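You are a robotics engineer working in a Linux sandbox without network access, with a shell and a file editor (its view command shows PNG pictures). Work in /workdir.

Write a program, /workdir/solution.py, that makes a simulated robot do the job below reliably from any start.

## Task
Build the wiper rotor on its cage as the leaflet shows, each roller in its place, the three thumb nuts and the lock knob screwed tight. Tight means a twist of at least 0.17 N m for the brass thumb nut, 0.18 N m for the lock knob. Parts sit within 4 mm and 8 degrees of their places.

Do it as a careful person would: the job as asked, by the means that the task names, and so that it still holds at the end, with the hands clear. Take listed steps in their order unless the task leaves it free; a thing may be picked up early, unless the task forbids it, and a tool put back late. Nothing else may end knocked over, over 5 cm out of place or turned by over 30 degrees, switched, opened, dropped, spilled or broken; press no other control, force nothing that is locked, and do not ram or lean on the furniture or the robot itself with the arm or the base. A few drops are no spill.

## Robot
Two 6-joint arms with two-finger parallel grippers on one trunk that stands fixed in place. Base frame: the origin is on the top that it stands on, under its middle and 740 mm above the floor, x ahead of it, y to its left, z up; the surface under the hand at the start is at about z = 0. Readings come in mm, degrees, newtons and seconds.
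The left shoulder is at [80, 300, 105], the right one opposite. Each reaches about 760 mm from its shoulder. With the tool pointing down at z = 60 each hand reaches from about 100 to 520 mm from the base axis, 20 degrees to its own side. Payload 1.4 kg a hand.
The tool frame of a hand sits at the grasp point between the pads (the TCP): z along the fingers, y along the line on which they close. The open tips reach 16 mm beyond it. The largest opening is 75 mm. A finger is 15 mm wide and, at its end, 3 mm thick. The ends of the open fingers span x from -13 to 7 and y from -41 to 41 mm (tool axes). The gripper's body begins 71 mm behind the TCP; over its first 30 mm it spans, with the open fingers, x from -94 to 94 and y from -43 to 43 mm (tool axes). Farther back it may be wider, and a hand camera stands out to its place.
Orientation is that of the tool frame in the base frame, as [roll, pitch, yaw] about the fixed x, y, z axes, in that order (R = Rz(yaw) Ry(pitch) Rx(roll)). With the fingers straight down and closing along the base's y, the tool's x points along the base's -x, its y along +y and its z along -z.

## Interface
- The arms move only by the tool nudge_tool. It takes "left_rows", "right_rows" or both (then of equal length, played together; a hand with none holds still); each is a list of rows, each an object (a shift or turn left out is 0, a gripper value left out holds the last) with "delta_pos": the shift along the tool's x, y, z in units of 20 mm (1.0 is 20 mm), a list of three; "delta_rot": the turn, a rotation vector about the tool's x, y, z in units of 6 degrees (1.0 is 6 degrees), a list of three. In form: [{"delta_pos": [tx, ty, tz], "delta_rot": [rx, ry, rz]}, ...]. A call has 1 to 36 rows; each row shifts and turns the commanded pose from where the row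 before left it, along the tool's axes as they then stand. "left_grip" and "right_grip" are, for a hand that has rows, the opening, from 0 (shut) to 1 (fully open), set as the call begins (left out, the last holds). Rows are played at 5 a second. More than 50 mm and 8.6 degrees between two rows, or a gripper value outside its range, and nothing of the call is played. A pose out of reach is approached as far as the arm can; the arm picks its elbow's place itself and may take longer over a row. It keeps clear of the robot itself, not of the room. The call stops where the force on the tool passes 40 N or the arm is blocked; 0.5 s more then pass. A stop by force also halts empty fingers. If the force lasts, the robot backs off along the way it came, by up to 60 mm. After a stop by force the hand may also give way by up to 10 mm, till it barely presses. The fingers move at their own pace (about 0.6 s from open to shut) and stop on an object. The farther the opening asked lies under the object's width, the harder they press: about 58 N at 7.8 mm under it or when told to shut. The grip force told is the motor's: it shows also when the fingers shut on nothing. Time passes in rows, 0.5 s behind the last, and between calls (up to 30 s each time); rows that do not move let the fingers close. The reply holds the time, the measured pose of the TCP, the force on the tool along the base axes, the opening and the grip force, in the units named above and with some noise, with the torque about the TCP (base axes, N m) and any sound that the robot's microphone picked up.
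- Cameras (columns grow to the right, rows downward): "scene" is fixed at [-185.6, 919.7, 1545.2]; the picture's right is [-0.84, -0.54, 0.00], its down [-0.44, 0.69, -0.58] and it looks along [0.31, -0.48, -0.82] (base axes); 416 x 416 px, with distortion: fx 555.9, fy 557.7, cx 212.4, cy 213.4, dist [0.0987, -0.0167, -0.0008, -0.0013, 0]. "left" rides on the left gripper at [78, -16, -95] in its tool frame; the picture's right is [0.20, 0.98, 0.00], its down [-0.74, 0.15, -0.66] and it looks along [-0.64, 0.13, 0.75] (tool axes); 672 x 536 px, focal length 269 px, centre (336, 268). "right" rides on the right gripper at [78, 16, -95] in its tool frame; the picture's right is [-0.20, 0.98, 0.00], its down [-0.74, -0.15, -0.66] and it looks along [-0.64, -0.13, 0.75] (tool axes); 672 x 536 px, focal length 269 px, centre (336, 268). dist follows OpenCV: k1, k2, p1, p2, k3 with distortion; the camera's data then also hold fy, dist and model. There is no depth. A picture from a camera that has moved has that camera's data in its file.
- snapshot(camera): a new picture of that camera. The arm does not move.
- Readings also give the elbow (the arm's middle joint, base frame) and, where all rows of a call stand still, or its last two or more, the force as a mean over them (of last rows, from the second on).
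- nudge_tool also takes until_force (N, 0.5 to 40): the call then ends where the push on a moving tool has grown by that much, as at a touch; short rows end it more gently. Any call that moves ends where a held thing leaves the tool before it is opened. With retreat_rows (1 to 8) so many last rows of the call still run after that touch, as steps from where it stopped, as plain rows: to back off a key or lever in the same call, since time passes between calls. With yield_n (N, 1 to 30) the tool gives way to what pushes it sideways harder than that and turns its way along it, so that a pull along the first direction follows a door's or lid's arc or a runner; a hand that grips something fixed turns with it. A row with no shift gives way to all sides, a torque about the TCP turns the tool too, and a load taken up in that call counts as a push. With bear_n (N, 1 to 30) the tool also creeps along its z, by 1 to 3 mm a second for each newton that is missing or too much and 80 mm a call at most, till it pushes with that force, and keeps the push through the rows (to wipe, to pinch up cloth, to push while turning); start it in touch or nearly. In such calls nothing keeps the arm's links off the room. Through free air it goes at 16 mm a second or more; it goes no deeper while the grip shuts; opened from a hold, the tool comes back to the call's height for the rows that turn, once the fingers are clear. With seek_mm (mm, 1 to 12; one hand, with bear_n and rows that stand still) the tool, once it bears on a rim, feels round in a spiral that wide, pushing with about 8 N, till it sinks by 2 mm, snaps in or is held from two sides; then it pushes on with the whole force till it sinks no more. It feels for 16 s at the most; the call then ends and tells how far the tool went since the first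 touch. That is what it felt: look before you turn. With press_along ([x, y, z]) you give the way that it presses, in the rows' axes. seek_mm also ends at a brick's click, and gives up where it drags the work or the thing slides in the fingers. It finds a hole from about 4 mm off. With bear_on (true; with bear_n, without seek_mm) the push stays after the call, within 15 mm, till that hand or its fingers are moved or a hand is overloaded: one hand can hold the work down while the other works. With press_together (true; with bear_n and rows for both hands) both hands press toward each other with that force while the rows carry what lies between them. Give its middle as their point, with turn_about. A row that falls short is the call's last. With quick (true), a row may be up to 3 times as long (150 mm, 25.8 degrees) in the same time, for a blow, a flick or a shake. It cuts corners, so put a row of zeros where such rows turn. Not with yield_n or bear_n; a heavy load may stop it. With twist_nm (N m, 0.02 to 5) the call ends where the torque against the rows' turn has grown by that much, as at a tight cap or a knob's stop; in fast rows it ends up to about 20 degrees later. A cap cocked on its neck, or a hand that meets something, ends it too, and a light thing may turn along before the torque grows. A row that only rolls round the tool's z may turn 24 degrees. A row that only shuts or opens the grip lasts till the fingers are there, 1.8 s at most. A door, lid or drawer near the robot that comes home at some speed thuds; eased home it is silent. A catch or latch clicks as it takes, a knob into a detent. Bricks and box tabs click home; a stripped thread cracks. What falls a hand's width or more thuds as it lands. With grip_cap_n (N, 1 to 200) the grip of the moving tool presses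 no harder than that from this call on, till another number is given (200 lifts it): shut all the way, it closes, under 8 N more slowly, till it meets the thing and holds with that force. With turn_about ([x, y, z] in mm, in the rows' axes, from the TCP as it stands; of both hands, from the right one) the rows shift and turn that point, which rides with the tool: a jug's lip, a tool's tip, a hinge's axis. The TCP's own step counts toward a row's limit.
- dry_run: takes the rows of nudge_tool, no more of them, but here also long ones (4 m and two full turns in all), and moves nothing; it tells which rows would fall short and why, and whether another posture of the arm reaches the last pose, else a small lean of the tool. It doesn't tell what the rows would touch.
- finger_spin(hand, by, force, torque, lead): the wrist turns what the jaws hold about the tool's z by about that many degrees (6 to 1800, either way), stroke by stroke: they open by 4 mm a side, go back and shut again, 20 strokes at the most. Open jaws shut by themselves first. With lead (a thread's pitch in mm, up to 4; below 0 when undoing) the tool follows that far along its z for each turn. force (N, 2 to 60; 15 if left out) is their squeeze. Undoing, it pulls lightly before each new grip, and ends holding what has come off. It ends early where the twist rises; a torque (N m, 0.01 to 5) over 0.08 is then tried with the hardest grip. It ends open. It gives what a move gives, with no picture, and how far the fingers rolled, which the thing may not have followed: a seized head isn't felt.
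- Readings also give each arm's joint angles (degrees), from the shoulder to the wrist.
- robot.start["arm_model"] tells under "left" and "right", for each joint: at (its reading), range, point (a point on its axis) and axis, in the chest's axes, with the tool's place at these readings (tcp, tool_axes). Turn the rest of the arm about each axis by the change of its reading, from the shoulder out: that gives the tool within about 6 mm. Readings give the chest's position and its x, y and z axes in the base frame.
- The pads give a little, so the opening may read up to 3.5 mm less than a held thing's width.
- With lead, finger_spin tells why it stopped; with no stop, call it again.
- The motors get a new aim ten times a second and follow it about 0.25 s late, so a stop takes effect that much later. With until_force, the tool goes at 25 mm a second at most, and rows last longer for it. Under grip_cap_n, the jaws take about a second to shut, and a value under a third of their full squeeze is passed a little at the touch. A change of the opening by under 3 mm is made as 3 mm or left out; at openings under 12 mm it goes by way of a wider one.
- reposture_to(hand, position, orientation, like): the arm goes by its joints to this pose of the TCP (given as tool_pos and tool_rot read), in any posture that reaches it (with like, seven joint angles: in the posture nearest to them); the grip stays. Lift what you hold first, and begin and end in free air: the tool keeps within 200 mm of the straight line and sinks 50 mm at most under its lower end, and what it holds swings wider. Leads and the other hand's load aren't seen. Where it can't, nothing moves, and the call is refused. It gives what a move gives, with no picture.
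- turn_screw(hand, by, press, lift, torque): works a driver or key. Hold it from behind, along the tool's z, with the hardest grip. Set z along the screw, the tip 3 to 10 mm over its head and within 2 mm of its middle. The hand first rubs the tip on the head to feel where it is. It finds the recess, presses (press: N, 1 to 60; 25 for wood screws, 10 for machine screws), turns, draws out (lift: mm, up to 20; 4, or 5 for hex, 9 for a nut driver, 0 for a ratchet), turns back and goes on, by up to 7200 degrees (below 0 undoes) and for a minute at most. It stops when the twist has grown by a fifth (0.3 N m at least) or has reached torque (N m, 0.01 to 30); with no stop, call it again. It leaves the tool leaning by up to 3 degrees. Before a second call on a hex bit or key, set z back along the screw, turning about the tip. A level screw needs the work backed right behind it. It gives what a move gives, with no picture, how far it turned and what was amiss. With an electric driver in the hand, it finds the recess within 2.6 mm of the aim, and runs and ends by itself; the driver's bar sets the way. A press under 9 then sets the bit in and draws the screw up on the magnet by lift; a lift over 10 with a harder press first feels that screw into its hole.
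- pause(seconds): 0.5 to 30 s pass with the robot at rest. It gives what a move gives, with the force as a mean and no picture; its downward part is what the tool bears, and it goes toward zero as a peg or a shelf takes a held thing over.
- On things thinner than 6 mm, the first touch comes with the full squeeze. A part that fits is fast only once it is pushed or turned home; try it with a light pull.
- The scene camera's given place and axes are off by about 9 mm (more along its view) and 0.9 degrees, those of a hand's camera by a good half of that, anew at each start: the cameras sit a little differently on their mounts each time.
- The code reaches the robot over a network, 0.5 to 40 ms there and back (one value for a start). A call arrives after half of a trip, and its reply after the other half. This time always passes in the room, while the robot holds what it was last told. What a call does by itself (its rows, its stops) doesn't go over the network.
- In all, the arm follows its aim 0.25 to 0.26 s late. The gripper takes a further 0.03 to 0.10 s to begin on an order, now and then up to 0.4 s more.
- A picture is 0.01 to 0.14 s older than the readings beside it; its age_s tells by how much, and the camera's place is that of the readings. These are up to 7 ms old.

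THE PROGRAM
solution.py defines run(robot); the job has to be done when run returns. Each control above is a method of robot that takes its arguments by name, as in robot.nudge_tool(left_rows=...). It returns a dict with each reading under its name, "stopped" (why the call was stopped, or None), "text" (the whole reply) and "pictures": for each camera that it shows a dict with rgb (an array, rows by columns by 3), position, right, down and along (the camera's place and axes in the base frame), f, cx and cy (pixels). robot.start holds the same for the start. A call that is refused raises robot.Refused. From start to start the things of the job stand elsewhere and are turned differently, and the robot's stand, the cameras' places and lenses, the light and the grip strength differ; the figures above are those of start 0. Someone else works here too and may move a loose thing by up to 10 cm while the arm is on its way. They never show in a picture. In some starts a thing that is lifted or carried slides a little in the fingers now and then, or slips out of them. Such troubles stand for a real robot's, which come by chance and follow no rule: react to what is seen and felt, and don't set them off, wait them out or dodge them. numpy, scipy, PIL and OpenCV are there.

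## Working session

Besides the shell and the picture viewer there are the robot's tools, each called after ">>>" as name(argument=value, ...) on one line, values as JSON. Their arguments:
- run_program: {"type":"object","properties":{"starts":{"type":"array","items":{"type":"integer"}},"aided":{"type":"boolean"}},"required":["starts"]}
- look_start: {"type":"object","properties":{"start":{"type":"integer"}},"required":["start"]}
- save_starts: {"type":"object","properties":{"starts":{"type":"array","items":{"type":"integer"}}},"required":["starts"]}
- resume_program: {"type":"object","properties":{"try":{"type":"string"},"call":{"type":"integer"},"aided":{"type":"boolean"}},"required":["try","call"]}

Start 0 reads:
t: 0.0
left_tool_pos: [396.9, 297.0, 106.9]
left_tool_rot: [-179.8, -1.4, -179.9]
left_contact_force: [1.4, 0.5, -0.2]
left_ft_torque: [0.02, 0.0, -0.02]
left_finger_gap: 75.1
left_grip_force: 0.0
left_joint angles: [0.4, 25.8, 0.0, 77.3, 78.4, 89.8, 0.5]
left_elbow: [195.0, 299.0, 343.0]
right_tool_pos: [399.1, -296.2, 115.9]
right_tool_rot: [179.7, -1.8, -179.9]
right_contact_force: [-0.8, 0.9, -1.1]
right_ft_torque: [0.01, 0.0, 0.0]
right_finger_gap: 75.1
right_grip_force: 0.0
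right_joint angles: [0.4, 26.8, 0.0, 73.8, 81.2, 89.7, 0.3]
right_elbow: [198.9, -298.9, 341.0]
chest position: [-0.0, -0.0, 105.1]
chest axes: [[1.0, 0.0, 0.0], [0.0, 1.0, 0.0], [0.0, 0.0, 1.0]]
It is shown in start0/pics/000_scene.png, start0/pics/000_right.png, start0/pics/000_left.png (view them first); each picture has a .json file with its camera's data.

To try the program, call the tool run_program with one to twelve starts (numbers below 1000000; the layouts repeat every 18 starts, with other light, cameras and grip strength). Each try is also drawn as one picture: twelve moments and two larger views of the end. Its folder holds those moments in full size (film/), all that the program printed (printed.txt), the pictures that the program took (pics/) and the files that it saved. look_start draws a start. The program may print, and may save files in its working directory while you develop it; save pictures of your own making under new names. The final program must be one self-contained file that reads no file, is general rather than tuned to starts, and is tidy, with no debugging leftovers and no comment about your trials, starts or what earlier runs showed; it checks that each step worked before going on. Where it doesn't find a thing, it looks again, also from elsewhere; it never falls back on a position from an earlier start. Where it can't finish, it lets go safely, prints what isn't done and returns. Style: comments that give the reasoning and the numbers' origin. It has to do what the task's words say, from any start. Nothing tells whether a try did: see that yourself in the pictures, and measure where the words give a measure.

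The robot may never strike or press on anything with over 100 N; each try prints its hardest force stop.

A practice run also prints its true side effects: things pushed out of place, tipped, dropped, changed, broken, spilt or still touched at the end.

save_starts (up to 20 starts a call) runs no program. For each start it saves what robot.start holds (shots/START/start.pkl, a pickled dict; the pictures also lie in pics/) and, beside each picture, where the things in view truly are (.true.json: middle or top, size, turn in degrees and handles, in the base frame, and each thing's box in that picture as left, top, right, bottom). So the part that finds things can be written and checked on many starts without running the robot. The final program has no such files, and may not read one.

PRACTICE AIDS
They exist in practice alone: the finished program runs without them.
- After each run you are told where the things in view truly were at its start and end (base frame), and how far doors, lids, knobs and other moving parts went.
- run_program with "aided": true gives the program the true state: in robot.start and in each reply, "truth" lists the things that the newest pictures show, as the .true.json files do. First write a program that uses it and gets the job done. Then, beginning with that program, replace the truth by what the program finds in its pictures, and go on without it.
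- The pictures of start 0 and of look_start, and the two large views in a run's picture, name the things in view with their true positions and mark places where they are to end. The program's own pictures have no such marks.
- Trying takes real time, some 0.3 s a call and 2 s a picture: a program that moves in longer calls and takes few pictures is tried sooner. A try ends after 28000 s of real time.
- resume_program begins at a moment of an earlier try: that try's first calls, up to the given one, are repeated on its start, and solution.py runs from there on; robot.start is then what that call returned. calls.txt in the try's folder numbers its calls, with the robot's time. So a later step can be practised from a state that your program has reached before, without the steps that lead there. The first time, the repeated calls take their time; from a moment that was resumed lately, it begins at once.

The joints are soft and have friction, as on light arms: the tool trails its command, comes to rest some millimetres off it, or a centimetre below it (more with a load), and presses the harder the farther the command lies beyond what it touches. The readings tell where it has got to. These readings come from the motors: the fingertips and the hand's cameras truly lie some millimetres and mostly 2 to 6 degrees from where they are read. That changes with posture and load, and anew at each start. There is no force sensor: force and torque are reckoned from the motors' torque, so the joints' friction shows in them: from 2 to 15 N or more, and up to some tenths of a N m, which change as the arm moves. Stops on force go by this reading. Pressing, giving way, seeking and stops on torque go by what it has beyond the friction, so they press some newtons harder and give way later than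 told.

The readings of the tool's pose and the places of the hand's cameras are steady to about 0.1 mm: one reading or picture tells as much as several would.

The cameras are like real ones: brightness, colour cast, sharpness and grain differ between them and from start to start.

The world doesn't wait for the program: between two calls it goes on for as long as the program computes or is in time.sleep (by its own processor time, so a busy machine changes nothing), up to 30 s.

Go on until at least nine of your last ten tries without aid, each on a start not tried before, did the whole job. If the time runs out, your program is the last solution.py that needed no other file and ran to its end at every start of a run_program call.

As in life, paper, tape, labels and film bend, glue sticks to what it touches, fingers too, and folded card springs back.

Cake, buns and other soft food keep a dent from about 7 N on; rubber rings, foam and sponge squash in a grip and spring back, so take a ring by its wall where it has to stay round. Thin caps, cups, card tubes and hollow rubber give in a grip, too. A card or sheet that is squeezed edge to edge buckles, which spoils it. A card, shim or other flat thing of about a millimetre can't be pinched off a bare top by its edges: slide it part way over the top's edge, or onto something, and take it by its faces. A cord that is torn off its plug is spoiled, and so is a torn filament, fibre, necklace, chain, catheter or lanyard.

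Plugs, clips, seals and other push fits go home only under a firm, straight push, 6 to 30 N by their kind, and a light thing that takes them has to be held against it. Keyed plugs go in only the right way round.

```bash
cd /workdir; ls -laR . | head -50; nproc; free -g; python3 -V; pip list 2>/dev/null
```

```text
.:
total 16
drwxr-xr-x  4 agent agent 4096 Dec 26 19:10 .
drwxr-xr-x 22 root  root  4096 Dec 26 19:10 ..
drwxr-xr-x  2 agent agent 4096 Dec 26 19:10 pics
drwxr-xr-x  3 agent agent 4096 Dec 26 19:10 start0

./pics:
total 8
drwxr-xr-x 2 agent agent 4096 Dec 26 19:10 .
drwxr-xr-x 4 agent agent 4096 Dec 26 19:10 ..

./start0:
total 12
drwxr-xr-x 3 agent agent 4096 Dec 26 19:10 .
drwxr-xr-x 4 agent agent 4096 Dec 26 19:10 ..
drwxr-xr-x 2 agent agent 4096 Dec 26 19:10 pics

./start0/pics:
total 1088
drwxr-xr-x 2 agent agent   4096 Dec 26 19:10 .
drwxr-xr-x 3 agent agent   4096 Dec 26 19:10 ..
-rw-r--r-- 1 agent agent    194 Jan  1  1970 000_left.json
-rw-r--r-- 1 agent agent 392041 Jan  1  1970 000_left.png
-rw-r--r-- 1 agent agent    198 Jan  1  1970 000_right.json
-rw-r--r-- 1 agent agent 435837 Jan  1  1970 000_right.png
-rw-r--r-- 1 agent agent    277 Jan  1  1970 000_scene.json
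-rw-r--r-- 1 agent agent 259523 Jan  1  1970 000_scene.png
2
               total        used        free      shared  buff/cache   available
Mem:               3           0           3           0           0           3
Swap:              0           0           0
Python 3.13.15
```

View /workdir/start0/pics/000_scene.png

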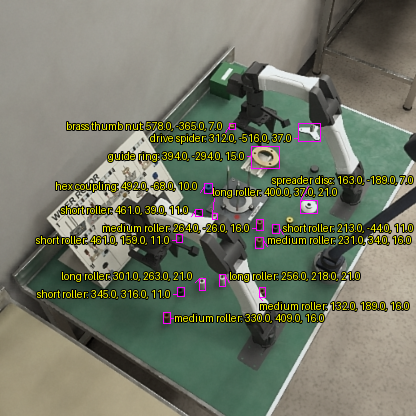

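View /workdir/start0/pics/000_right.png

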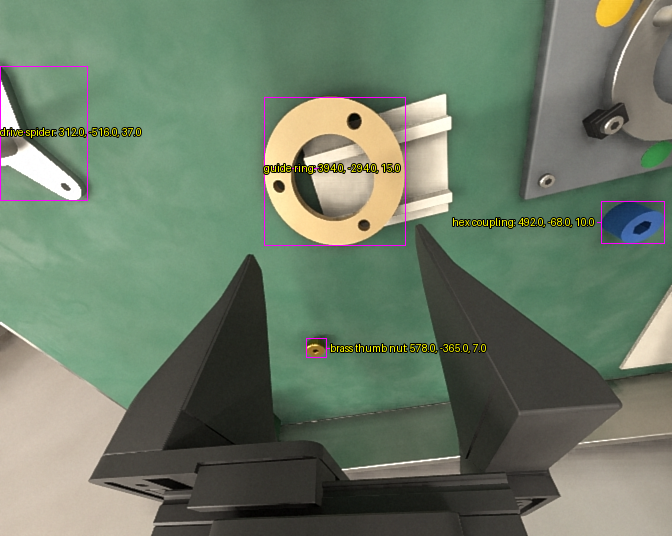

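View /workdir/start0/pics/000_left.png

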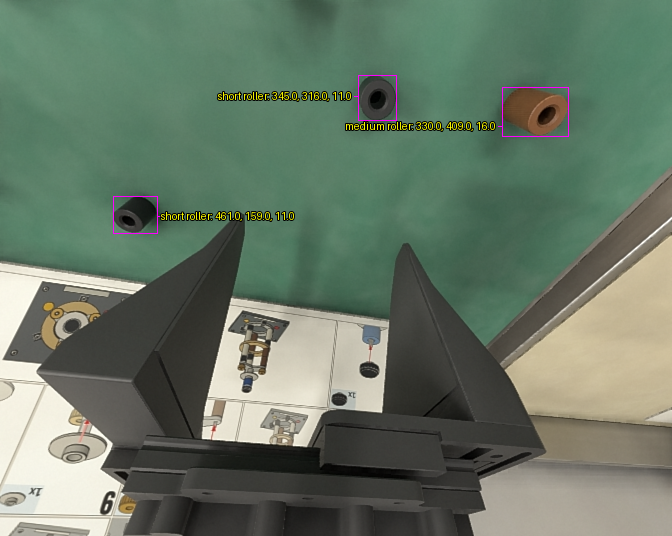

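>>> save_starts(starts=[0,1,2,3,4,5,6,7,8,9,10,11,12,13,14,15,16,17])

```text
shots/0: start.pkl, pics/000_scene.true.json, pics/000_right.true.json, pics/000_left.true.json
shots/1: start.pkl, pics/000_scene.true.json, pics/000_right.true.json, pics/000_left.true.json
shots/2: start.pkl, pics/000_scene.true.json, pics/000_right.true.json, pics/000_left.true.json
shots/3: start.pkl, pics/000_scene.true.json, pics/000_right.true.json, pics/000_left.true.json
shots/4: start.pkl, pics/000_scene.true.json, pics/000_right.true.json, pics/000_left.true.json
shots/5: start.pkl, pics/000_scene.true.json, pics/000_right.true.json, pics/000_left.true.json
shots/6: start.pkl, pics/000_scene.true.json, pics/000_right.true.json, pics/000_left.true.json
shots/7: start.pkl, pics/000_scene.true.json, pics/000_right.true.json, pics/000_left.true.json
shots/8: start.pkl, pics/000_scene.true.json, pics/000_right.true.json, pics/000_left.true.json
shots/9: start.pkl, pics/000_scene.true.json, pics/000_right.true.json, pics/000_left.true.json
shots/10: start.pkl, pics/000_scene.true.json, pics/000_right.true.json, pics/000_left.true.json
shots/11: start.pkl, pics/000_scene.true.json, pics/000_right.true.json, pics/000_left.true.json
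shots/12: start.pkl, pics/000_scene.true.json, pics/000_right.true.json, pics/000_left.true.json
shots/13: start.pkl, pics/000_scene.true.json, pics/000_right.true.json, pics/000_left.true.json
shots/14: start.pkl, pics/000_scene.true.json, pics/000_right.true.json, pics/000_left.true.json
shots/15: start.pkl, pics/000_scene.true.json, pics/000_right.true.json, pics/000_left.true.json
shots/16: start.pkl, pics/000_scene.true.json, pics/000_right.true.json, pics/000_left.true.json
shots/17: start.pkl, pics/000_scene.true.json, pics/000_right.true.json, pics/000_left.true.json
```

```bash
cd /workdir; cat start0/pics/*.json; python3 -c "
import numpy, scipy, PIL, cv2
print(numpy.__version__, scipy.__version__, PIL.__version__, cv2.__version__)"; python3 -c "import matplotlib; print(matplotlib.__version__)"; which gcc g++ cc; python3 -c "help('modules')" 2>/dev/null | tail -80
```

```text
{"position": [321.4, 280.8, 204.1], "right": [-0.2055, 0.9787, 0.0029], "down": [0.755, 0.1567, 0.6367], "along": [0.6227, 0.1331, -0.7711], "f": 269.4, "cx": 336.0, "cy": 268.0, "age_s": 0.037}{"position": [325.2, -280.7, 213.6], "right": [0.1999, 0.9798, -0.0012], "down": [0.7602, -0.1544, 0.6311], "along": [0.6182, -0.1271, -0.7757], "f": 269.4, "cx": 336.0, "cy": 268.0, "age_s": 0.018}{"position": [-185.6, 919.7, 1545.2], "right": [-0.8422, -0.5392, 0.0], "down": [-0.4411, 0.6889, -0.5752], "along": [0.3101, -0.4844, -0.818], "f": 555.9, "cx": 212.4, "cy": 213.4, "fy": 557.7, "dist": [0.0987, -0.0167, -0.0008, -0.0013, 0], "model": "radial", "age_s": 0.086}2.3.5 1.16.1 12.3.0 4.12.0
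__future__          _string             fileinput           resource
__hello__           _strptime           fnmatch             rlcompleter
__phello__          _struct             fractions           robot_link
_abc                _suggestions        fsspec              runpy
_aix_support        _symtable           ftplib              sched
_android_support    _sysconfig          functools           scipy
_apple_support      _sysconfigdata__linux_x86_64-linux-gnu gc                  secrets
_ast                _testbuffer         genericpath         select
_asyncio            _testcapi           getopt              selectors
_bisect             _testclinic         getpass             shelve
_blake2             _testclinic_limited gettext             shlex
_bz2                _testexternalinspection glfw                shutil
_codecs             _testimportmultiple glob                signal
_codecs_cn          _testinternalcapi   graphlib            site
_codecs_hk          _testlimitedcapi    grp                 smtplib
_codecs_iso2022     _testmultiphase     gzip                socket
_codecs_jp          _testsinglephase    hashlib             socketserver
_codecs_kr          _thread             heapq               sqlite3
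_codecs_tw          _threading_local    hmac                sre_compile
_collections        _tokenize           html                sre_constants
_collections_abc    _tracemalloc        http                sre_parse
_colorize           _typing             idlelib             ssl
_compat_pickle      _uuid               imaplib             stat
_compression        _warnings           importlib           statistics
_contextvars        _weakref            importlib_resources string
_csv                _weakrefset         inspect             stringprep
_ctypes             _xxtestfuzz         io                  struct
_ctypes_test        _zoneinfo           ipaddress           subprocess
_curses             abc                 itertools           symtable
_curses_panel       absl                json                sys
_datetime           antigravity         keyword             sysconfig
_dbm                argparse            linecache           syslog
_decimal            array               locale              tabnanny
_elementtree        ast                 logging             tarfile
_functools          asyncio             lzma                tempfile
_gdbm               atexit              mailbox             termios
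_hashlib            base64              marshal             test
_heapq              bdb                 math                textwrap
_imp                binascii            mimetypes           this
_interpchannels     bisect              mmap                threading
_interpqueues       builtins            modulefinder        time
_interpreters       bz2                 mujoco              timeit
_io                 cProfile            multiprocessing     tkinter
_ios_support        calendar            netrc               token
_json               cmath               ntpath              tokenize
_locale             cmd                 nturl2path          tomllib
_lsprof             code                numbers             trace
_lzma               codecs              numpy               traceback
_markupbase         codeop              opcode              tracemalloc
_md5                collections         operator            tty
_multibytecodec     colorsys            optparse            turtle
_multiprocessing    compileall          os                  turtledemo
_opcode             concurrent          pathlib             types
_opcode_metadata    configparser        pdb                 typing
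_operator           contextlib          pickle              typing_extensions
_osx_support        contextvars         pickletools         unicodedata
_pickle             copy                pkgutil             unittest
_posixshmem         copyreg             platform            urllib
_posixsubprocess    csv                 plistlib            uuid
_py_abc             ctypes              poplib              venv
_pydatetime         curses              posix               warnings
_pydecimal          cv2                 posixpath           wave
_pyio               dataclasses         pprint              weakref
_pylong             datetime            profile             webbrowser
_pyrepl             dbm                 pstats              wsgiref
_queue              decimal             pty                 xml
_random             difflib             pwd                 xmlrpc
_sha1               dis                 py_compile          xxlimited
_sha2               doctest             pyclbr              xxlimited_35
_sha3               email               pydoc               xxsubtype
_signal             encodings           pydoc_data          zipapp
_sitebuiltins       ensurepip           pyexpat             zipfile
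_socket             enum                queue               zipimport
_sqlite3            errno               quopri              zipp
_sre                etils               random              zlib
_ssl                faulthandler        re                  zoneinfo

Enter any module name to get more help.  Or, type "modules spam" to search
for modules whose name or summary contain the string "spam".
Traceback (most recent call last):
  File "<string>", line 1, in <module>
    import matplotlib; print(matplotlib.__version__)
    ^^^^^^^^^^^^^^^^^
ModuleNotFoundError: No module named 'matplotlib'
which: no gcc in (/usr/local/sbin:/usr/local/bin:/usr/sbin:/usr/bin:/sbin:/bin)
which: no g++ in (/usr/local/sbin:/usr/local/bin:/usr/sbin:/usr/bin:/sbin:/bin)
which: no cc in (/usr/local/sbin:/usr/local/bin:/usr/sbin:/usr/bin:/sbin:/bin)
```

```bash
cd /workdir; ls shots/0/pics; cat shots/0/pics/000_scene.true.json; echo; cat shots/0/pics/000_right.true.json; python3 -c "
import pickle
d=pickle.load(open('shots/0/start.pkl','rb'))
for k,v in d.items():
    if k=='pictures':
        for c,p in v.items(): print(c,{a:(b if a!='rgb' else b.shape) for a,b in p.items()})
    else: print(k,':',v)
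"
```

```text
000_left.json
000_left.png
000_left.true.json
000_right.json
000_right.png
000_right.true.json
000_scene.json
000_scene.png
000_scene.true.json
{"time_s": 0.0, "things": [{"name": "long roller", "centre": [256.0, 218.0, 21.0], "size": [20.0, 20.0, 42.0], "yaw": 140.0, "tilt": 0, "foot_top_z": [0.0, 42.0], "box": [219, 274, 225, 286]}, {"name": "short roller", "centre": [345.0, 316.0, 11.0], "size": [20.0, 20.0, 22.0], "yaw": 153.0, "tilt": 0, "foot_top_z": [0.0, 22.0], "box": [177, 287, 184, 296]}, {"name": "medium roller", "centre": [330.0, 409.0, 16.0], "size": [20.0, 20.0, 32.0], "yaw": 103.0, "tilt": 0, "foot_top_z": [0.0, 32.0], "box": [163, 312, 170, 323]}, {"name": "short roller", "centre": [213.0, -44.0, 11.0], "size": [20.0, 20.0, 22.0], "yaw": 20.0, "tilt": 0, "foot_top_z": [0.0, 22.0], "box": [272, 224, 279, 233]}, {"name": "long roller", "centre": [301.0, 263.0, 21.0], "size": [20.0, 20.0, 42.0], "yaw": -12.0, "tilt": 0, "foot_top_z": [0.0, 42.0], "box": [199, 278, 205, 290]}, {"name": "medium roller", "centre": [132.0, 189.0, 16.0], "size": [20.0, 20.0, 32.0], "yaw": 154.0, "tilt": 0, "foot_top_z": [0.0, 32.0], "box": [259, 287, 265, 297]}, {"name": "guide ring", "centre": [394.0, -294.0, 15.0], "size": [100.0, 100.0, 8.0], "yaw": -66.0, "tilt": 12, "foot_top_z": [-4.0, 33.0], "box": [251, 146, 279, 168]}, {"name": "medium roller", "centre": [231.0, 34.0, 16.0], "size": [20.0, 20.0, 32.0], "yaw": 15.0, "tilt": 0, "foot_top_z": [0.0, 32.0], "box": [255, 237, 263, 248]}, {"name": "short roller", "centre": [461.0, 159.0, 11.0], "size": [20.0, 20.0, 22.0], "yaw": 16.0, "tilt": 0, "foot_top_z": [0.0, 22.0], "box": [176, 234, 182, 242]}, {"name": "medium roller", "centre": [264.0, -26.0, 16.0], "size": [20.0, 20.0, 32.0], "yaw": -12.0, "tilt": 0, "foot_top_z":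 [0.0, 32.0], "box": [256, 219, 263, 230]}, {"name": "short roller", "centre": [461.0, 39.0, 11.0], "size": [20.0, 20.0, 22.0], "yaw": 15.0, "tilt": 0, "foot_top_z": [0.0, 22.0], "box": [195, 209, 202, 216]}, {"name": "long roller", "centre": [400.0, 37.0, 21.0], "size": [20.0, 20.0, 42.0], "yaw": -132.0, "tilt": 0, "foot_top_z": [0.0, 42.0], "box": [212, 213, 217, 219]}, {"name": "drive spider", "centre": [312.0, -516.0, 37.0], "size": [89.0, 79.0, 73.0], "yaw": 174.0, "tilt": 0, "foot_top_z": [0.0, 73.0], "box": [298, 123, 320, 141]}, {"name": "spreader disc", "centre": [163.0, -189.0, 7.0], "size": [56.0, 56.0, 13.0], "yaw": -171.0, "tilt": 0, "foot_top_z": [0.0, 13.0], "box": [300, 200, 317, 213]}, {"name": "hex coupling", "centre": [492.0, -68.0, 10.0], "size": [24.0, 28.0, 20.0], "yaw": 35.0, "tilt": 0, "foot_top_z": [0.0, 20.0], "box": [204, 183, 212, 193]}, {"name": "brass thumb nut", "centre": [578.0, -365.0, 7.0], "size": [22.0, 22.0, 14.0], "yaw": 165.0, "tilt": 0, "foot_top_z": [0.0, 14.0], "box": [229, 123, 235, 129]}]}
{"time_s": 0.0, "things": [{"name": "long roller", "centre": [256.0, 218.0, 21.0], "size": [20.0, 20.0, 42.0], "yaw": 140.0, "tilt": 0, "foot_top_z": [0.0, 42.0]}, {"name": "short roller", "centre": [345.0, 316.0, 11.0], "size": [20.0, 20.0, 22.0], "yaw": 153.0, "tilt": 0, "foot_top_z": [0.0, 22.0]}, {"name": "medium roller", "centre": [330.0, 409.0, 16.0], "size": [20.0, 20.0, 32.0], "yaw": 103.0, "tilt": 0, "foot_top_z": [0.0, 32.0]}, {"name": "short roller", "centre": [213.0, -44.0, 11.0], "size": [20.0, 20.0, 22.0], "yaw": 20.0, "tilt": 0, "foot_top_z": [0.0, 22.0]}, {"name": "long roller", "centre": [301.0, 263.0, 21.0], "size": [20.0, 20.0, 42.0], "yaw": -12.0, "tilt": 0, "foot_top_z": [0.0, 42.0]}, {"name": "medium roller", "centre": [132.0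, 189.0, 16.0], "size": [20.0, 20.0, 32.0], "yaw": 154.0, "tilt": 0, "foot_top_z": [0.0, 32.0]}, {"name": "guide ring", "centre": [394.0, -294.0, 15.0], "size": [100.0, 100.0, 8.0], "yaw": -66.0, "tilt": 12, "foot_top_z": [-4.0, 33.0], "box": [264, 97, 405, 245]}, {"name": "medium roller", "centre": [231.0, 34.0, 16.0], "size": [20.0, 20.0, 32.0], "yaw": 15.0, "tilt": 0, "foot_top_z": [0.0, 32.0]}, {"name": "short roller", "centre": [461.0, 159.0, 11.0], "size": [20.0, 20.0, 22.0], "yaw": 16.0, "tilt": 0, "foot_top_z": [0.0, 22.0]}, {"name": "medium roller", "centre": [264.0, -26.0, 16.0], "size": [20.0, 20.0, 32.0], "yaw": -12.0, "tilt": 0, "foot_top_z": [0.0, 32.0]}, {"name": "short roller", "centre": [461.0, 39.0, 11.0], "size": [20.0, 20.0, 22.0], "yaw": 15.0, "tilt": 0, "foot_top_z": [0.0, 22.0]}, {"name": "long roller", "centre": [400.0, 37.0, 21.0], "size": [20.0, 20.0, 42.0], "yaw": -132.0, "tilt": 0, "foot_top_z": [0.0, 42.0]}, {"name": "drive spider", "centre": [312.0, -516.0, 37.0], "size": [89.0, 79.0, 73.0], "yaw": 174.0, "tilt": 0, "foot_top_z": [0.0, 73.0], "box": [0, 66, 87, 200]}, {"name": "spreader disc", "centre": [163.0, -189.0, 7.0], "size": [56.0, 56.0, 13.0], "yaw": -171.0, "tilt": 0, "foot_top_z": [0.0, 13.0]}, {"name": "hex coupling", "centre": [492.0, -68.0, 10.0], "size": [24.0, 28.0, 20.0], "yaw": 35.0, "tilt": 0, "foot_top_z": [0.0, 20.0], "box": [601, 201, 664, 243]}, {"name": "brass thumb nut", "centre": [578.0, -365.0, 7.0], "size": [22.0, 22.0, 14.0], "yaw": 165.0, "tilt": 0, "foot_top_z": [0.0, 14.0], "box": [306, 338, 326, 357]}]}stopped : None
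text : t: 0.0
left_tool_pos: [396.9, 297.0, 106.9]
left_tool_rot: [-179.8, -1.4, -179.9]
left_contact_force: [1.4, 0.5, -0.2]
left_ft_torque: [0.02, 0.0, -0.02]
left_finger_gap: 75.1
left_grip_force: 0.0
left_joint angles: [0.4, 25.8, 0.0, 77.3, 78.4, 89.8, 0.5]
left_elbow: [195.0, 299.0, 343.0]
right_tool_pos: [399.1, -296.2, 115.9]
right_tool_rot: [179.7, -1.8, -179.9]
right_contact_force: [-0.8, 0.9, -1.1]
right_ft_torque: [0.01, 0.0, 0.0]
right_finger_gap: 75.1
right_grip_force: 0.0
right_joint angles: [0.4, 26.8, 0.0, 73.8, 81.2, 89.7, 0.3]
right_elbow: [198.9, -298.9, 341.0]
chest position: [-0.0, -0.0, 105.1]
chest axes: [[1.0, 0.0, 0.0], [0.0, 1.0, 0.0], [0.0, 0.0, 1.0]]
t : 0.0
left_tool_pos : [396.9, 297.0, 106.9]
left_tool_rot : [-179.8, -1.4, -179.9]
left_contact_force : [1.4, 0.5, -0.2]
left_ft_torque : [0.02, 0.0, -0.02]
left_finger_gap : 75.1
left_grip_force : 0.0
left_joint angles : [0.4, 25.8, 0.0, 77.3, 78.4, 89.8, 0.5]
left_elbow : [195.0, 299.0, 343.0]
right_tool_pos : [399.1, -296.2, 115.9]
right_tool_rot : [179.7, -1.8, -179.9]
right_contact_force : [-0.8, 0.9, -1.1]
right_ft_torque : [0.01, 0.0, 0.0]
right_finger_gap : 75.1
right_grip_force : 0.0
right_joint angles : [0.4, 26.8, 0.0, 73.8, 81.2, 89.7, 0.3]
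right_elbow : [198.9, -298.9, 341.0]
chest position : [-0.0, -0.0, 105.1]
chest axes : [[1.0, 0.0, 0.0], [0.0, 1.0, 0.0], [0.0, 0.0, 1.0]]
scene {'position': array([-185.6,  919.7, 1545.2]), 'right': array([-0.8422, -0.5392,  0.    ]), 'down': array([-0.4411,  0.6889, -0.5752]), 'along': array([ 0.3101, -0.4844, -0.818 ]), 'f': 555.9, 'cx': 212.4, 'cy': 213.4, 'fy': 557.7, 'dist': array([ 0.0987, -0.0167, -0.0008, -0.0013,  0.    ]), 'model': 'radial', 'age_s': 0.086, 'rgb': (416, 416, 3)}
right {'position': array([ 325.2, -280.7,  213.6]), 'right': array([ 0.1999,  0.9798, -0.0012]), 'down': array([ 0.7602, -0.1544,  0.6311]), 'along': array([ 0.6182, -0.1271, -0.7757]), 'f': 269.4, 'cx': 336.0, 'cy': 268.0, 'age_s': 0.018, 'rgb': (536, 672, 3)}
left {'position': array([321.4, 280.8, 204.1]), 'right': array([-0.2055,  0.9787,  0.0029]), 'down': array([0.755 , 0.1567, 0.6367]), 'along': array([ 0.6227,  0.1331, -0.7711]), 'f': 269.4, 'cx': 336.0, 'cy': 268.0, 'age_s': 0.037, 'rgb': (536, 672, 3)}
arm_model : {'left': {'at': [0.37, 25.79, 0.0, 77.25, 78.4, 89.8, 0.46], 'range': [[-148.0, 173.0], [-88.0, 118.0], [0.0, 0.0], [2.0, 175.0], [-88.0, 88.0], [2.0, 178.0], [-118.0, 118.0]], 'point': [[60.0, 300.0, -40.9], [80.0, 299.8, 0.0], [80.0, 299.8, 0.0], [194.9, 299.1, 237.7], [447.1, 297.5, 240.9], [484.7, 297.2, 165.9], [444.3, 297.4, 131.6]], 'axis': [[0.0, 0.0, -1.0], [0.0065, 1.0, 0.0], [0.0, 0.0, 0.0], [0.0065, 1.0, 0.0], [0.0065, 1.0, 0.0], [0.9997, -0.0065, -0.0253], [0.0253, 0.0034, 0.9997]], 'slides': [False, False, False, False, False, False, False], 'tcp': [397.0, 296.9, 1.8], 'tool_axes': [[-0.9997, -0.0015, 0.0253], [-0.0016, 1.0, -0.0033], [-0.0253, -0.0034, -0.9997]]}, 'right': {'at': [0.42, 26.77, 0.0, 73.82, 81.25, 89.71, 0.31], 'range': [[-148.0, 173.0],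 [-88.0, 118.0], [0.0, 0.0], [2.0, 175.0], [-88.0, 88.0], [2.0, 178.0], [-118.0, 118.0]], 'point': [[60.0, -300.0, -40.9], [80.0, -299.8, 0.0], [80.0, -299.8, 0.0], [198.9, -298.9, 235.7], [450.7, -297.1, 249.7], [487.8, -296.8, 174.5], [447.2, -297.0, 140.5]], 'axis': [[0.0, 0.0, 1.0], [-0.0074, 1.0, 0.0], [0.0, 0.0, 0.0], [-0.0074, 1.0, 0.0], [-0.0074, 1.0, 0.0], [-0.9995, -0.0074, 0.032], [-0.0321, 0.0048, -0.9995]], 'slides': [False, False, False, False, False, False, False], 'tcp': [399.1, -296.4, 10.9], 'tool_axes': [[-0.9995, -0.0019, 0.0321], [-0.0018, 1.0, 0.0049], [-0.0321, 0.0048, -0.9995]]}}
```

```bash
cd /workdir; mkdir -p v; python3 -c "
import cv2, numpy as np
ims=[cv2.imread(f'shots/{i}/pics/000_scene.png') for i in range(18)]
cv2.imwrite('v/a.png',cv2.resize(ims[0],None,fx=3,fy=3,interpolation=cv2.INTER_CUBIC))
cv2.imwrite('v/b.png',np.vstack([np.hstack(ims[r*3:r*3+3]) for r in range(3)]))
cv2.imwrite('v/c.png',np.vstack([np.hstack(ims[9+r*3:9+r*3+3]) for r in range(3)]))
"
```

```text
(no output)
```

View /workdir/v/a.png

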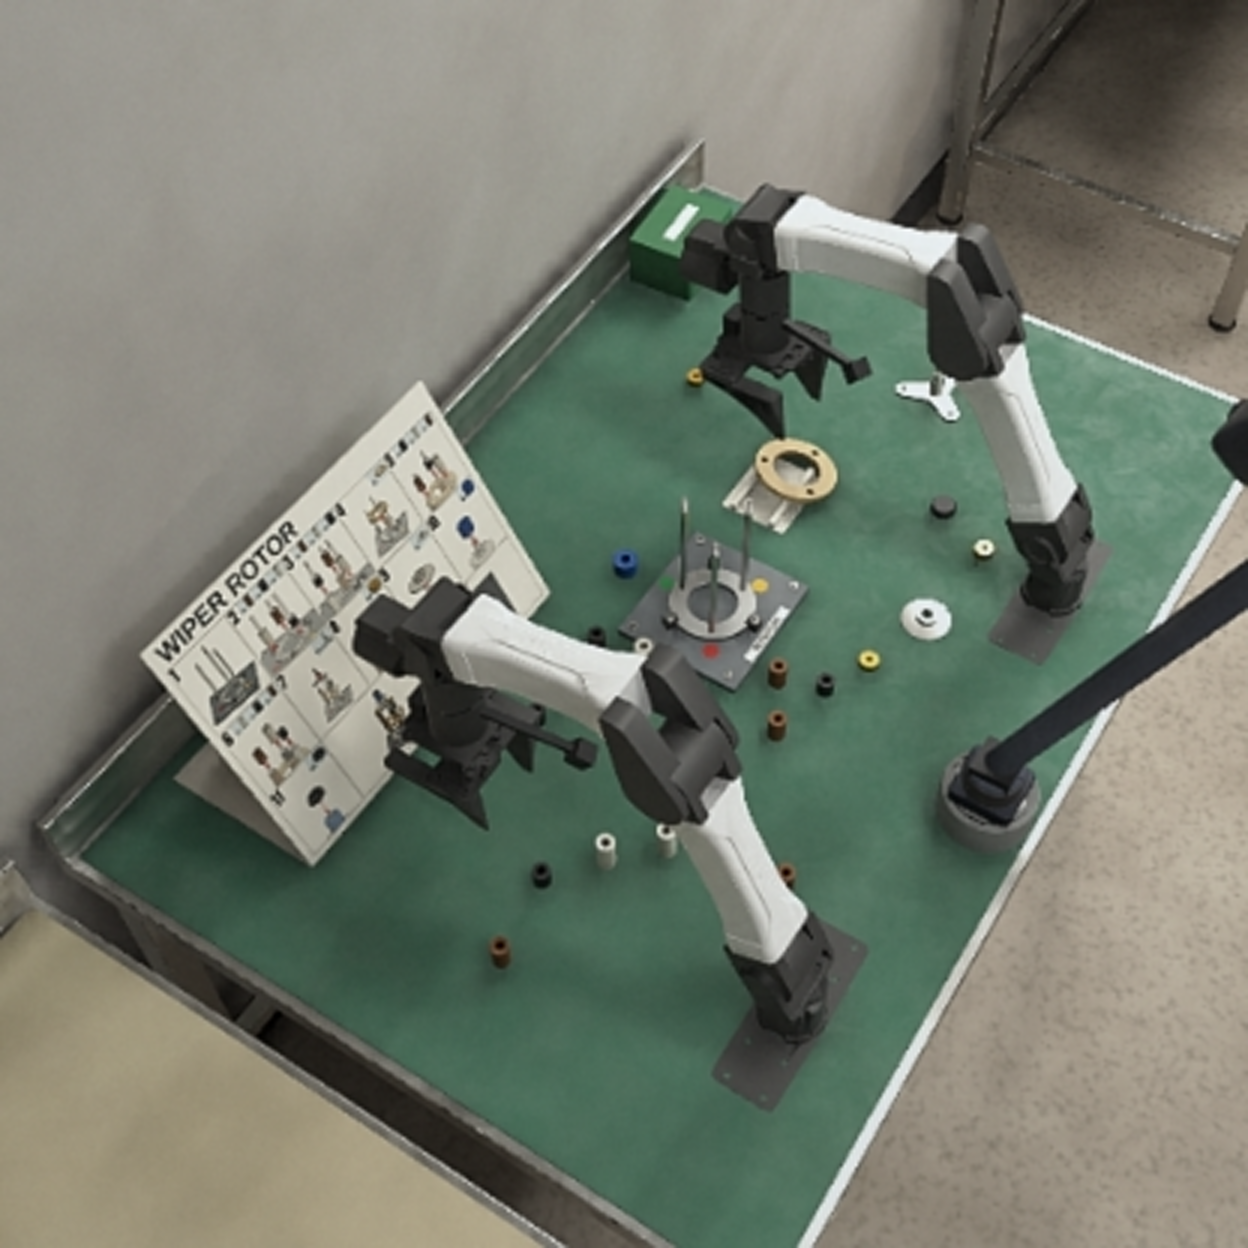

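View /workdir/v/b.png

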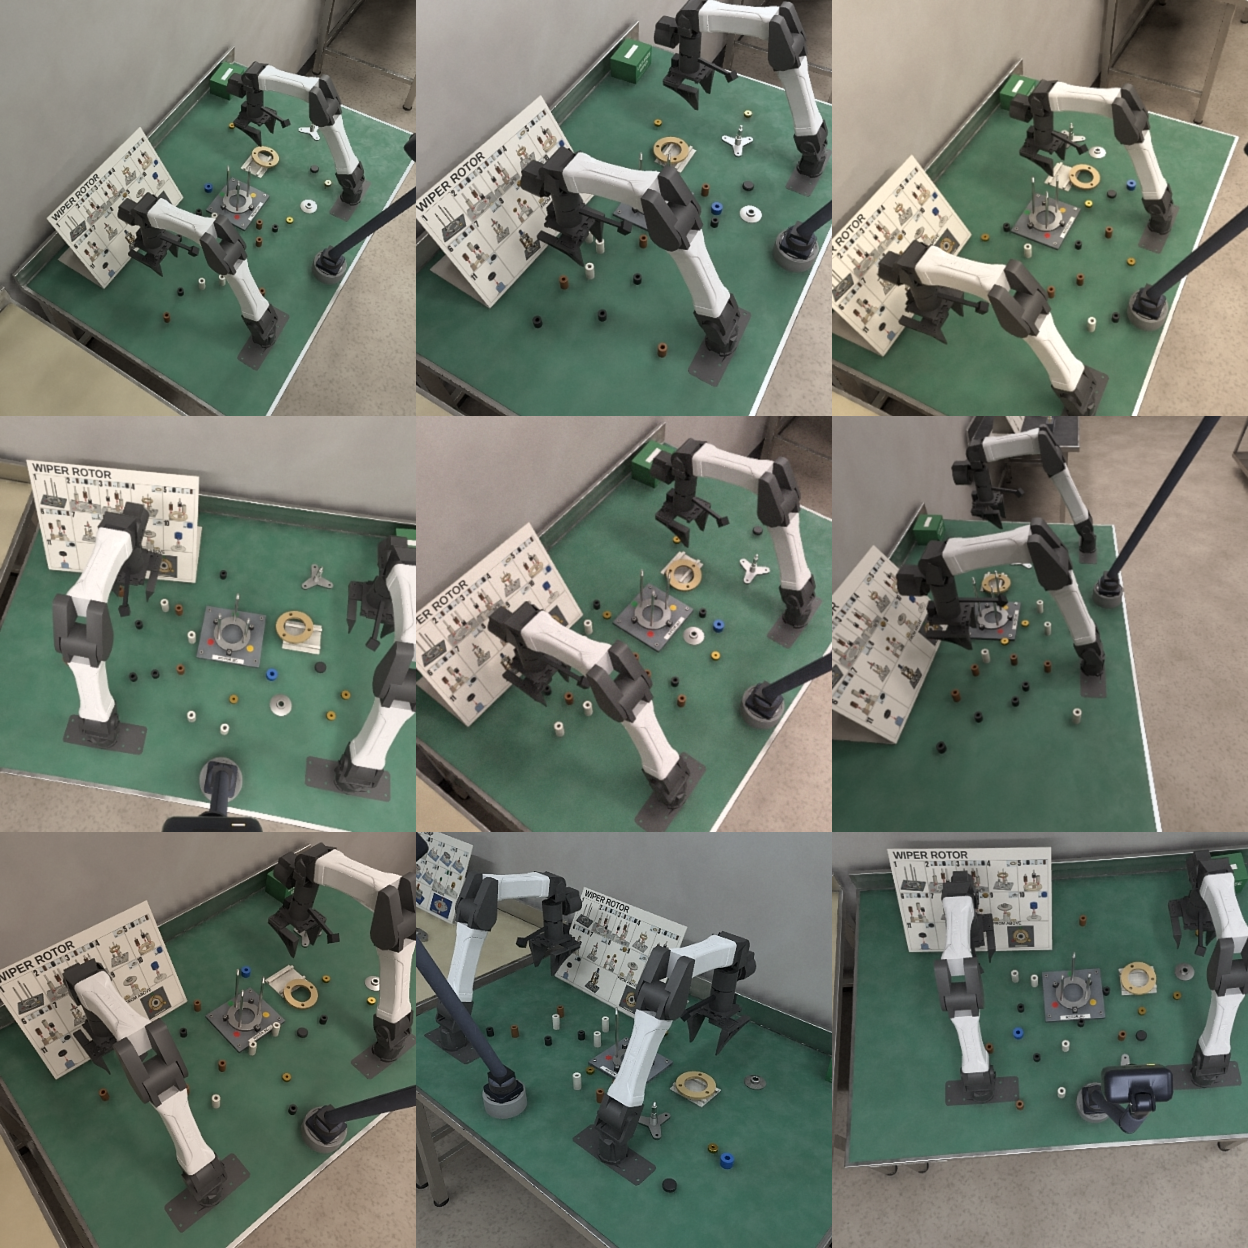

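View /workdir/v/c.png

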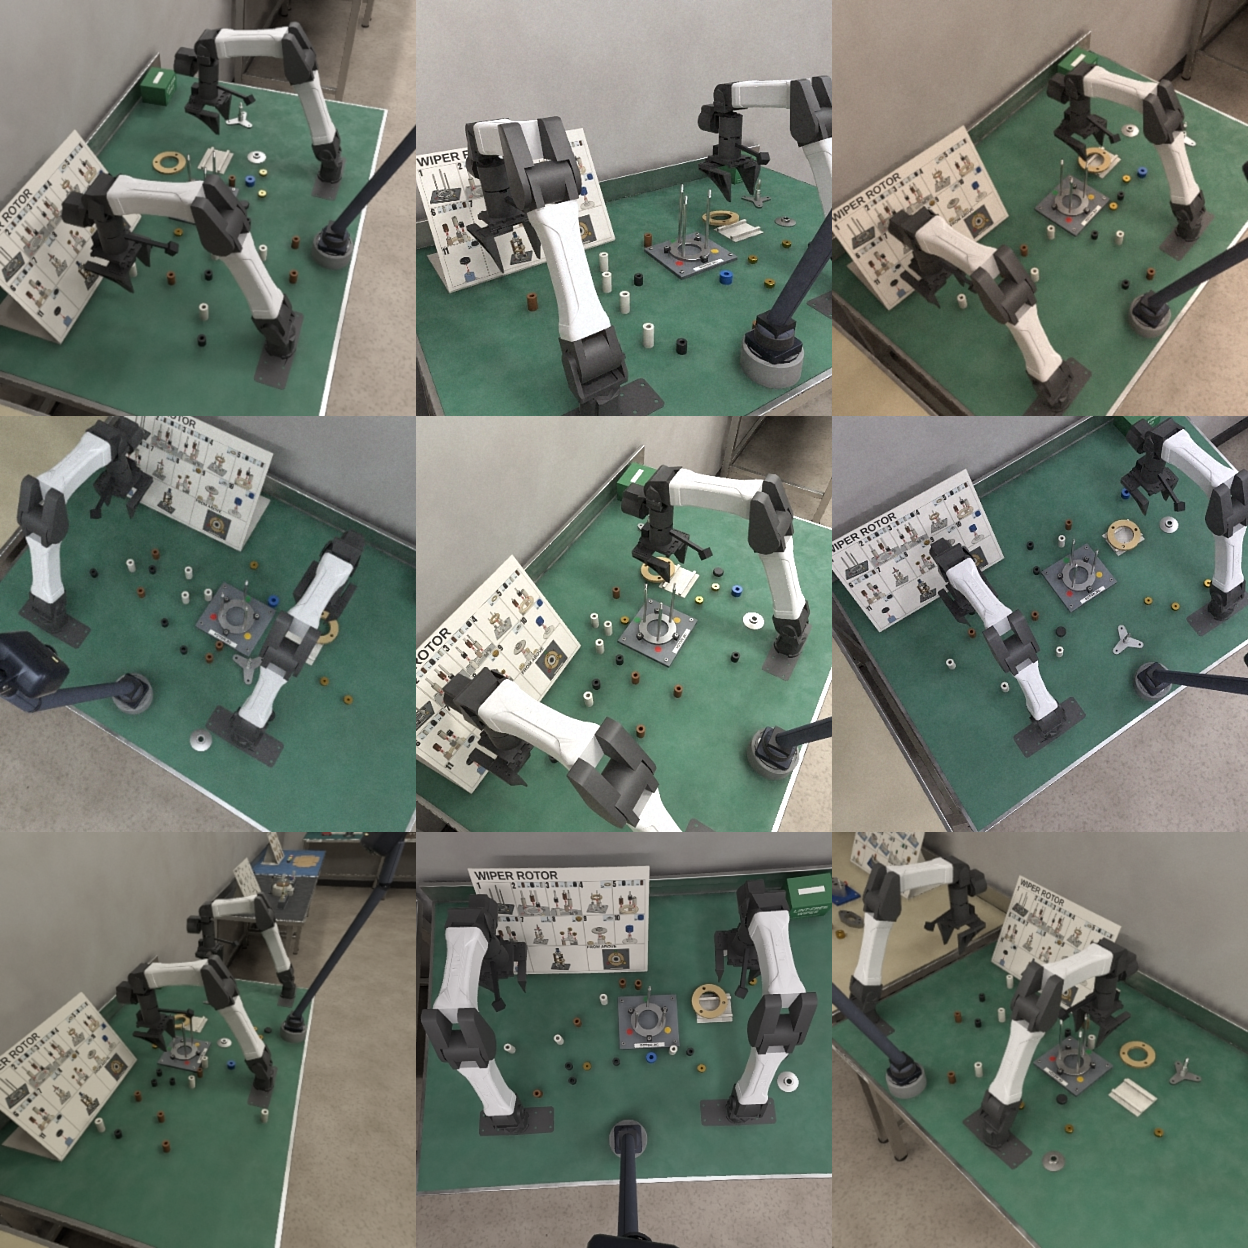

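```bash
cd /workdir; python3 -c "
import json,pickle
for i in range(18):
    t=json.load(open(f'shots/{i}/pics/000_scene.true.json'))['things']
    d=pickle.load(open(f'shots/{i}/start.pkl','rb'))
    print(i,len(t),d['left_tool_pos'],d['right_tool_pos'],d['chest position'], d['pictures']['left']['f'],d['pictures']['right']['f'],d['pictures']['left']['rgb'].shape, 'dist' in d['pictures']['left'])
    print('   ',' '.join(f\"{''.join(w[0] for w in x['name'].split())}({x['centre'][0]:.0f},{x['centre'][1]:.0f})\" for x in sorted(t,key=lambda x:x['name'])))
    print('   ',[(x['name'],x['centre'],x['yaw'],x['tilt'],x['size']) for x in t if x['name'] in ('guide ring',)])
names={}
for i in range(18):
    for x in json.load(open(f'shots/{i}/pics/000_scene.true.json'))['things']:
        names.setdefault(x['name'],set()).add((tuple(x['size']),x['tilt'],tuple(x.keys())))
for k,v in names.items(): print(k,v)
"
```

```text
0 16 [396.9, 297.0, 106.9] [399.1, -296.2, 115.9] [-0.0, -0.0, 105.1] 269.4 269.4 (536, 672, 3) False
    btn(578,-365) ds(312,-516) gr(394,-294) hc(492,-68) lr(256,218) lr(301,263) lr(400,37) mr(330,409) mr(132,189) mr(231,34) mr(264,-26) sr(345,316) sr(213,-44) sr(461,159) sr(461,39) sd(163,-189)
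    [('guide ring', [394.0, -294.0, 15.0], -66.0, 12, [100.0, 100.0, 8.0])]
1 16 [397.3, 296.4, 110.1] [397.8, -296.9, 118.4] [0.0, -0.1, 105.0] 269.4 269.4 (536, 672, 3) False
    btn(510,-250) ds(265,-298) gr(421,-162) hc(221,-35) lr(419,225) lr(461,212) lr(401,300) mr(160,389) mr(272,-73) mr(439,354) mr(334,158) sr(317,381) sr(295,257) sr(206,10) sr(435,466) sd(139,-68)
    [('guide ring', [421.0, -162.0, 16.0], -78.0, 0, [100.0, 100.0, 8.0])]
2 16 [397.6, 296.2, 109.8] [396.9, -296.8, 118.5] [0.2, -0.0, 105.0] 269.4 269.4 (536, 672, 3) False
    btn(505,-31) btn(90,-133) ds(461,-539) gr(338,-382) hc(190,-412) lr(115,103) lr(436,106) lr(366,-34) mr(195,-12) mr(184,-199) mr(250,58) mr(480,76) sr(466,-90) sr(68,52) sr(248,-122) sd(346,-514)
    [('guide ring', [338.0, -382.0, 11.0], -61.0, 8, [100.0, 100.0, 8.0])]
3 16 [396.1, 296.9, 114.4] [397.3, -297.1, 117.8] [0.0, 0.0, 104.8] 269.4 269.4 (536, 672, 3) False
    btn(261,-283) ds(582,-176) gr(426,-135) hc(281,-90) lr(118,10) lr(135,96) lr(424,226) lr(343,135) mr(419,186) mr(446,358) mr(251,148) sr(359,286) sr(554,83) sr(212,266) sr(230,212) sd(208,-123)
    [('guide ring', [426.0, -135.0, 14.0], -69.0, 11, [100.0, 100.0, 8.0])]
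4 16 [396.5, 296.3, 109.9] [397.5, -296.5, 118.2] [0.2, -0.0, 105.1] 269.4 269.4 (536, 672, 3) False
    ds(245,-376) gr(383,-235) hc(211,-146) lr(337,258) lr(462,118) lr(358,340) lr(487,72) mr(329,74) mr(393,263) mr(275,96) mr(166,101) sr(268,-157) sr(210,65) sr(454,276) sr(519,-5) sd(250,-85)
    [('guide ring', [383.0, -235.0, 13.0], -70.0, 11, [100.0, 100.0, 8.0])]
5 16 [395.1, 296.4, 112.9] [398.0, -296.9, 116.9] [-0.0, 0.0, 104.9] 269.4 269.4 (536, 672, 3) False
    btn(324,226) btn(270,146) ds(313,-202) gr(392,-40) lr(368,294) lr(227,77) lr(107,469) lr(197,175) mr(286,299) mr(188,318) mr(390,342) mr(423,425) sr(353,480) sr(266,431) sr(423,561) sr(244,383)
    [('guide ring', [392.0, -40.0, 16.0], -70.0, 0, [100.0, 100.0, 8.0])]
6 16 [398.2, 296.9, 120.0] [399.3, -296.5, 126.1] [0.1, -0.0, 104.9] 269.4 269.4 (536, 672, 3) False
    btn(332,-352) ds(496,-431) gr(338,-253) hc(502,-182) lr(277,-15) lr(214,158) lr(284,-106) mr(290,198) mr(487,14) mr(405,368) mr(287,81) sr(231,-239) sr(438,99) sr(466,226) sr(84,18) sd(235,-457)
    [('guide ring', [338.0, -253.0, 11.0], -65.0, 8, [100.0, 100.0, 8.0])]
7 16 [396.9, 296.6, 109.8] [397.5, -296.3, 117.6] [-0.0, -0.1, 104.9] 269.4 269.4 (536, 672, 3) False
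    btn(488,-102) btn(214,-460) ds(182,-317) gr(355,-310) hc(203,-504) lr(303,151) lr(160,-83) lr(323,4) lr(391,38) mr(197,208) mr(164,-160) mr(354,189) sr(235,110) sr(153,263) sr(316,61) sd(481,-406)
    [('guide ring', [355.0, -310.0, 16.0], -70.0, 0, [100.0, 100.0, 8.0])]
8 16 [395.7, 296.5, 115.2] [397.5, -296.6, 122.7] [-0.0, -0.1, 105.0] 269.4 269.4 (536, 672, 3) False
    ds(94,-93) gr(355,-160) hc(215,193) lr(34,87) lr(367,138) lr(164,65) lr(386,192) mr(9,200) mr(174,274) mr(184,-94) mr(555,-19) sr(234,15) sr(325,-66) sr(290,182) sr(140,146) sd(372,-297)
    [('guide ring', [355.0, -160.0, 16.0], -70.0, 0, [100.0, 100.0, 8.0])]
9 16 [396.9, 296.6, 114.4] [395.2, -296.6, 122.7] [0.1, 0.1, 105.1] 269.4 269.4 (536, 672, 3) False
    ds(392,-489) gr(536,-204) hc(275,-194) lr(247,284) lr(165,69) lr(461,222) lr(282,104) mr(74,114) mr(324,-171) mr(94,3) mr(359,215) sr(236,-32) sr(229,351) sr(276,172) sr(460,125) sd(289,-316)
    [('guide ring', [536.0, -204.0, 4.0], -71.0, 0, [100.0, 100.0, 8.0])]
10 16 [397.8, 296.0, 110.3] [397.9, -296.7, 118.3] [-0.0, -0.2, 105.0] 269.4 269.4 (536, 672, 3) False
    btn(175,-183) ds(513,-488) gr(479,-312) hc(240,-117) lr(428,90) lr(350,125) lr(267,131) lr(157,147) mr(448,144) mr(469,-61) mr(376,285) mr(68,-38) sr(391,178) sr(110,106) sr(335,53) sd(377,-456)
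    [('guide ring', [479.0, -312.0, 10.0], -58.0, 7, [100.0, 100.0, 8.0])]
11 16 [393.1, 296.6, 111.4] [397.9, -296.8, 117.6] [0.1, -0.0, 105.0] 269.4 269.4 (536, 672, 3) False
    btn(527,-461) ds(267,-597) gr(418,-344) hc(278,-398) lr(352,-43) lr(396,268) lr(191,-149) lr(300,91) mr(374,48) mr(374,134) mr(63,-108) sr(277,-282) sr(98,-42) sr(254,-119) sr(330,174) sd(412,-532)
    [('guide ring', [418.0, -344.0, 16.0], -71.0, 0, [100.0, 100.0, 8.0])]
12 16 [396.6, 296.7, 114.0] [396.8, -296.6, 119.0] [0.0, -0.1, 104.9] 269.4 269.4 (536, 672, 3) False
    ds(225,-209) gr(418,-328) hc(418,-184) lr(298,27) lr(366,59) lr(302,209) lr(338,-23) mr(228,-124) mr(369,171) mr(185,-119) mr(249,141) sr(231,289) sr(209,39) sr(171,-47) sr(325,155) sd(-6,-211)
    [('guide ring', [418.0, -328.0, 11.0], -73.0, 8, [100.0, 100.0, 8.0])]
13 16 [397.5, 296.8, 109.9] [397.0, -296.8, 118.0] [0.1, 0.2, 105.2] 269.4 269.4 (536, 672, 3) False
    ds(589,-493) gr(477,-361) hc(244,-400) lr(417,98) lr(532,-103) lr(475,-40) lr(487,-100) mr(272,102) mr(244,-31) mr(351,-10) mr(535,-219) sr(163,-194) sr(409,248) sr(413,-37) sr(426,51) sd(166,-332)
    [('guide ring', [477.0, -361.0, 11.0], -86.0, 8, [100.0, 100.0, 8.0])]
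14 16 [398.0, 296.5, 110.4] [397.0, -296.8, 119.1] [-0.1, 0.1, 104.9] 269.4 269.4 (536, 672, 3) False
    btn(196,-143) ds(128,-23) gr(405,-210) hc(518,-304) lr(354,431) lr(215,343) lr(213,162) lr(492,-40) mr(528,-92) mr(342,158) mr(399,335) sr(459,73) sr(317,268) sr(460,300) sr(537,43) sd(360,-350)
    [('guide ring', [405.0, -210.0, 16.0], -70.0, 0, [100.0, 100.0, 8.0])]
15 16 [397.9, 298.2, 109.8] [397.5, -297.1, 118.4] [0.1, 0.1, 105.0] 269.4 269.4 (536, 672, 3) False
    ds(369,-133) gr(469,54) hc(187,250) lr(31,447) lr(484,617) lr(278,274) lr(289,379) mr(434,484) mr(279,325) mr(329,537) mr(272,624) sr(419,360) sr(413,411) sr(424,623) sr(357,387) sd(249,126)
    [('guide ring', [469.0, 54.0, 11.0], -72.0, 8, [100.0, 100.0, 8.0])]
16 16 [397.6, 296.5, 109.7] [397.5, -296.8, 117.7] [-0.1, -0.1, 105.0] 269.4 269.4 (536, 672, 3) False
    ds(530,-325) gr(371,-247) hc(216,-73) lr(257,318) lr(233,-134) lr(277,183) lr(389,54) mr(130,241) mr(436,-1) mr(326,131) mr(430,-47) sr(228,-183) sr(161,148) sr(202,157) sr(209,25) sd(136,-442)
    [('guide ring', [371.0, -247.0, 16.0], -71.0, 0, [100.0, 100.0, 8.0])]
17 16 [397.7, 296.2, 114.4] [398.9, -293.5, 121.7] [0.1, -0.1, 105.1] 269.4 269.4 (536, 672, 3) False
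    btn(356,-581) ds(555,-508) gr(535,-373) lr(480,117) lr(161,-109) lr(354,15) lr(464,-256) mr(515,-188) mr(403,-114) mr(256,105) mr(93,-76) sr(286,47) sr(351,-114) sr(371,130) sr(450,-175) sd(112,-451)
    [('guide ring', [535.0, -373.0, 4.0], -77.0, 0, [100.0, 100.0, 8.0])]
long roller {((20.0, 20.0, 42.0), 0, ('name', 'centre', 'size', 'yaw', 'tilt', 'foot_top_z')), ((20.0, 20.0, 42.0), 0, ('name', 'centre', 'size', 'yaw', 'tilt', 'foot_top_z', 'box'))}
short roller {((20.0, 20.0, 22.0), 0, ('name', 'centre', 'size', 'yaw', 'tilt', 'foot_top_z')), ((20.0, 20.0, 22.0), 0, ('name', 'centre', 'size', 'yaw', 'tilt', 'foot_top_z', 'box'))}
medium roller {((20.0, 20.0, 32.0), 0, ('name', 'centre', 'size', 'yaw', 'tilt', 'foot_top_z')), ((20.0, 20.0, 32.0), 0, ('name', 'centre', 'size', 'yaw', 'tilt', 'foot_top_z', 'box'))}
guide ring {((100.0, 100.0, 8.0), 12, ('name', 'centre', 'size', 'yaw', 'tilt', 'foot_top_z', 'box')), ((100.0, 100.0, 8.0), 7, ('name', 'centre', 'size', 'yaw', 'tilt', 'foot_top_z', 'box')), ((100.0, 100.0, 8.0), 8, ('name', 'centre', 'size', 'yaw', 'tilt', 'foot_top_z', 'box')), ((100.0, 100.0, 8.0), 0, ('name', 'centre', 'size', 'yaw', 'tilt', 'foot_top_z', 'box')), ((100.0, 100.0, 8.0), 11, ('name', 'centre', 'size', 'yaw', 'tilt', 'foot_top_z', 'box'))}
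drive spider {((89.0, 79.0, 73.0), 0, ('name', 'centre', 'size', 'yaw', 'tilt', 'foot_top_z', 'box')), ((89.0, 79.0, 73.0), 0, ('name', 'centre', 'size', 'yaw', 'tilt', 'foot_top_z'))}
spreader disc {((56.0, 56.0, 13.0), 0, ('name', 'centre', 'size', 'yaw', 'tilt', 'foot_top_z', 'box'))}
hex coupling {((24.0, 28.0, 20.0), 0, ('name', 'centre', 'size', 'yaw', 'tilt', 'foot_top_z', 'box'))}
brass thumb nut {((22.0, 22.0, 14.0), 0, ('name', 'centre', 'size', 'yaw', 'tilt', 'foot_top_z')), ((22.0, 22.0, 14.0), 0, ('name', 'centre', 'size', 'yaw', 'tilt', 'foot_top_z', 'box'))}
```

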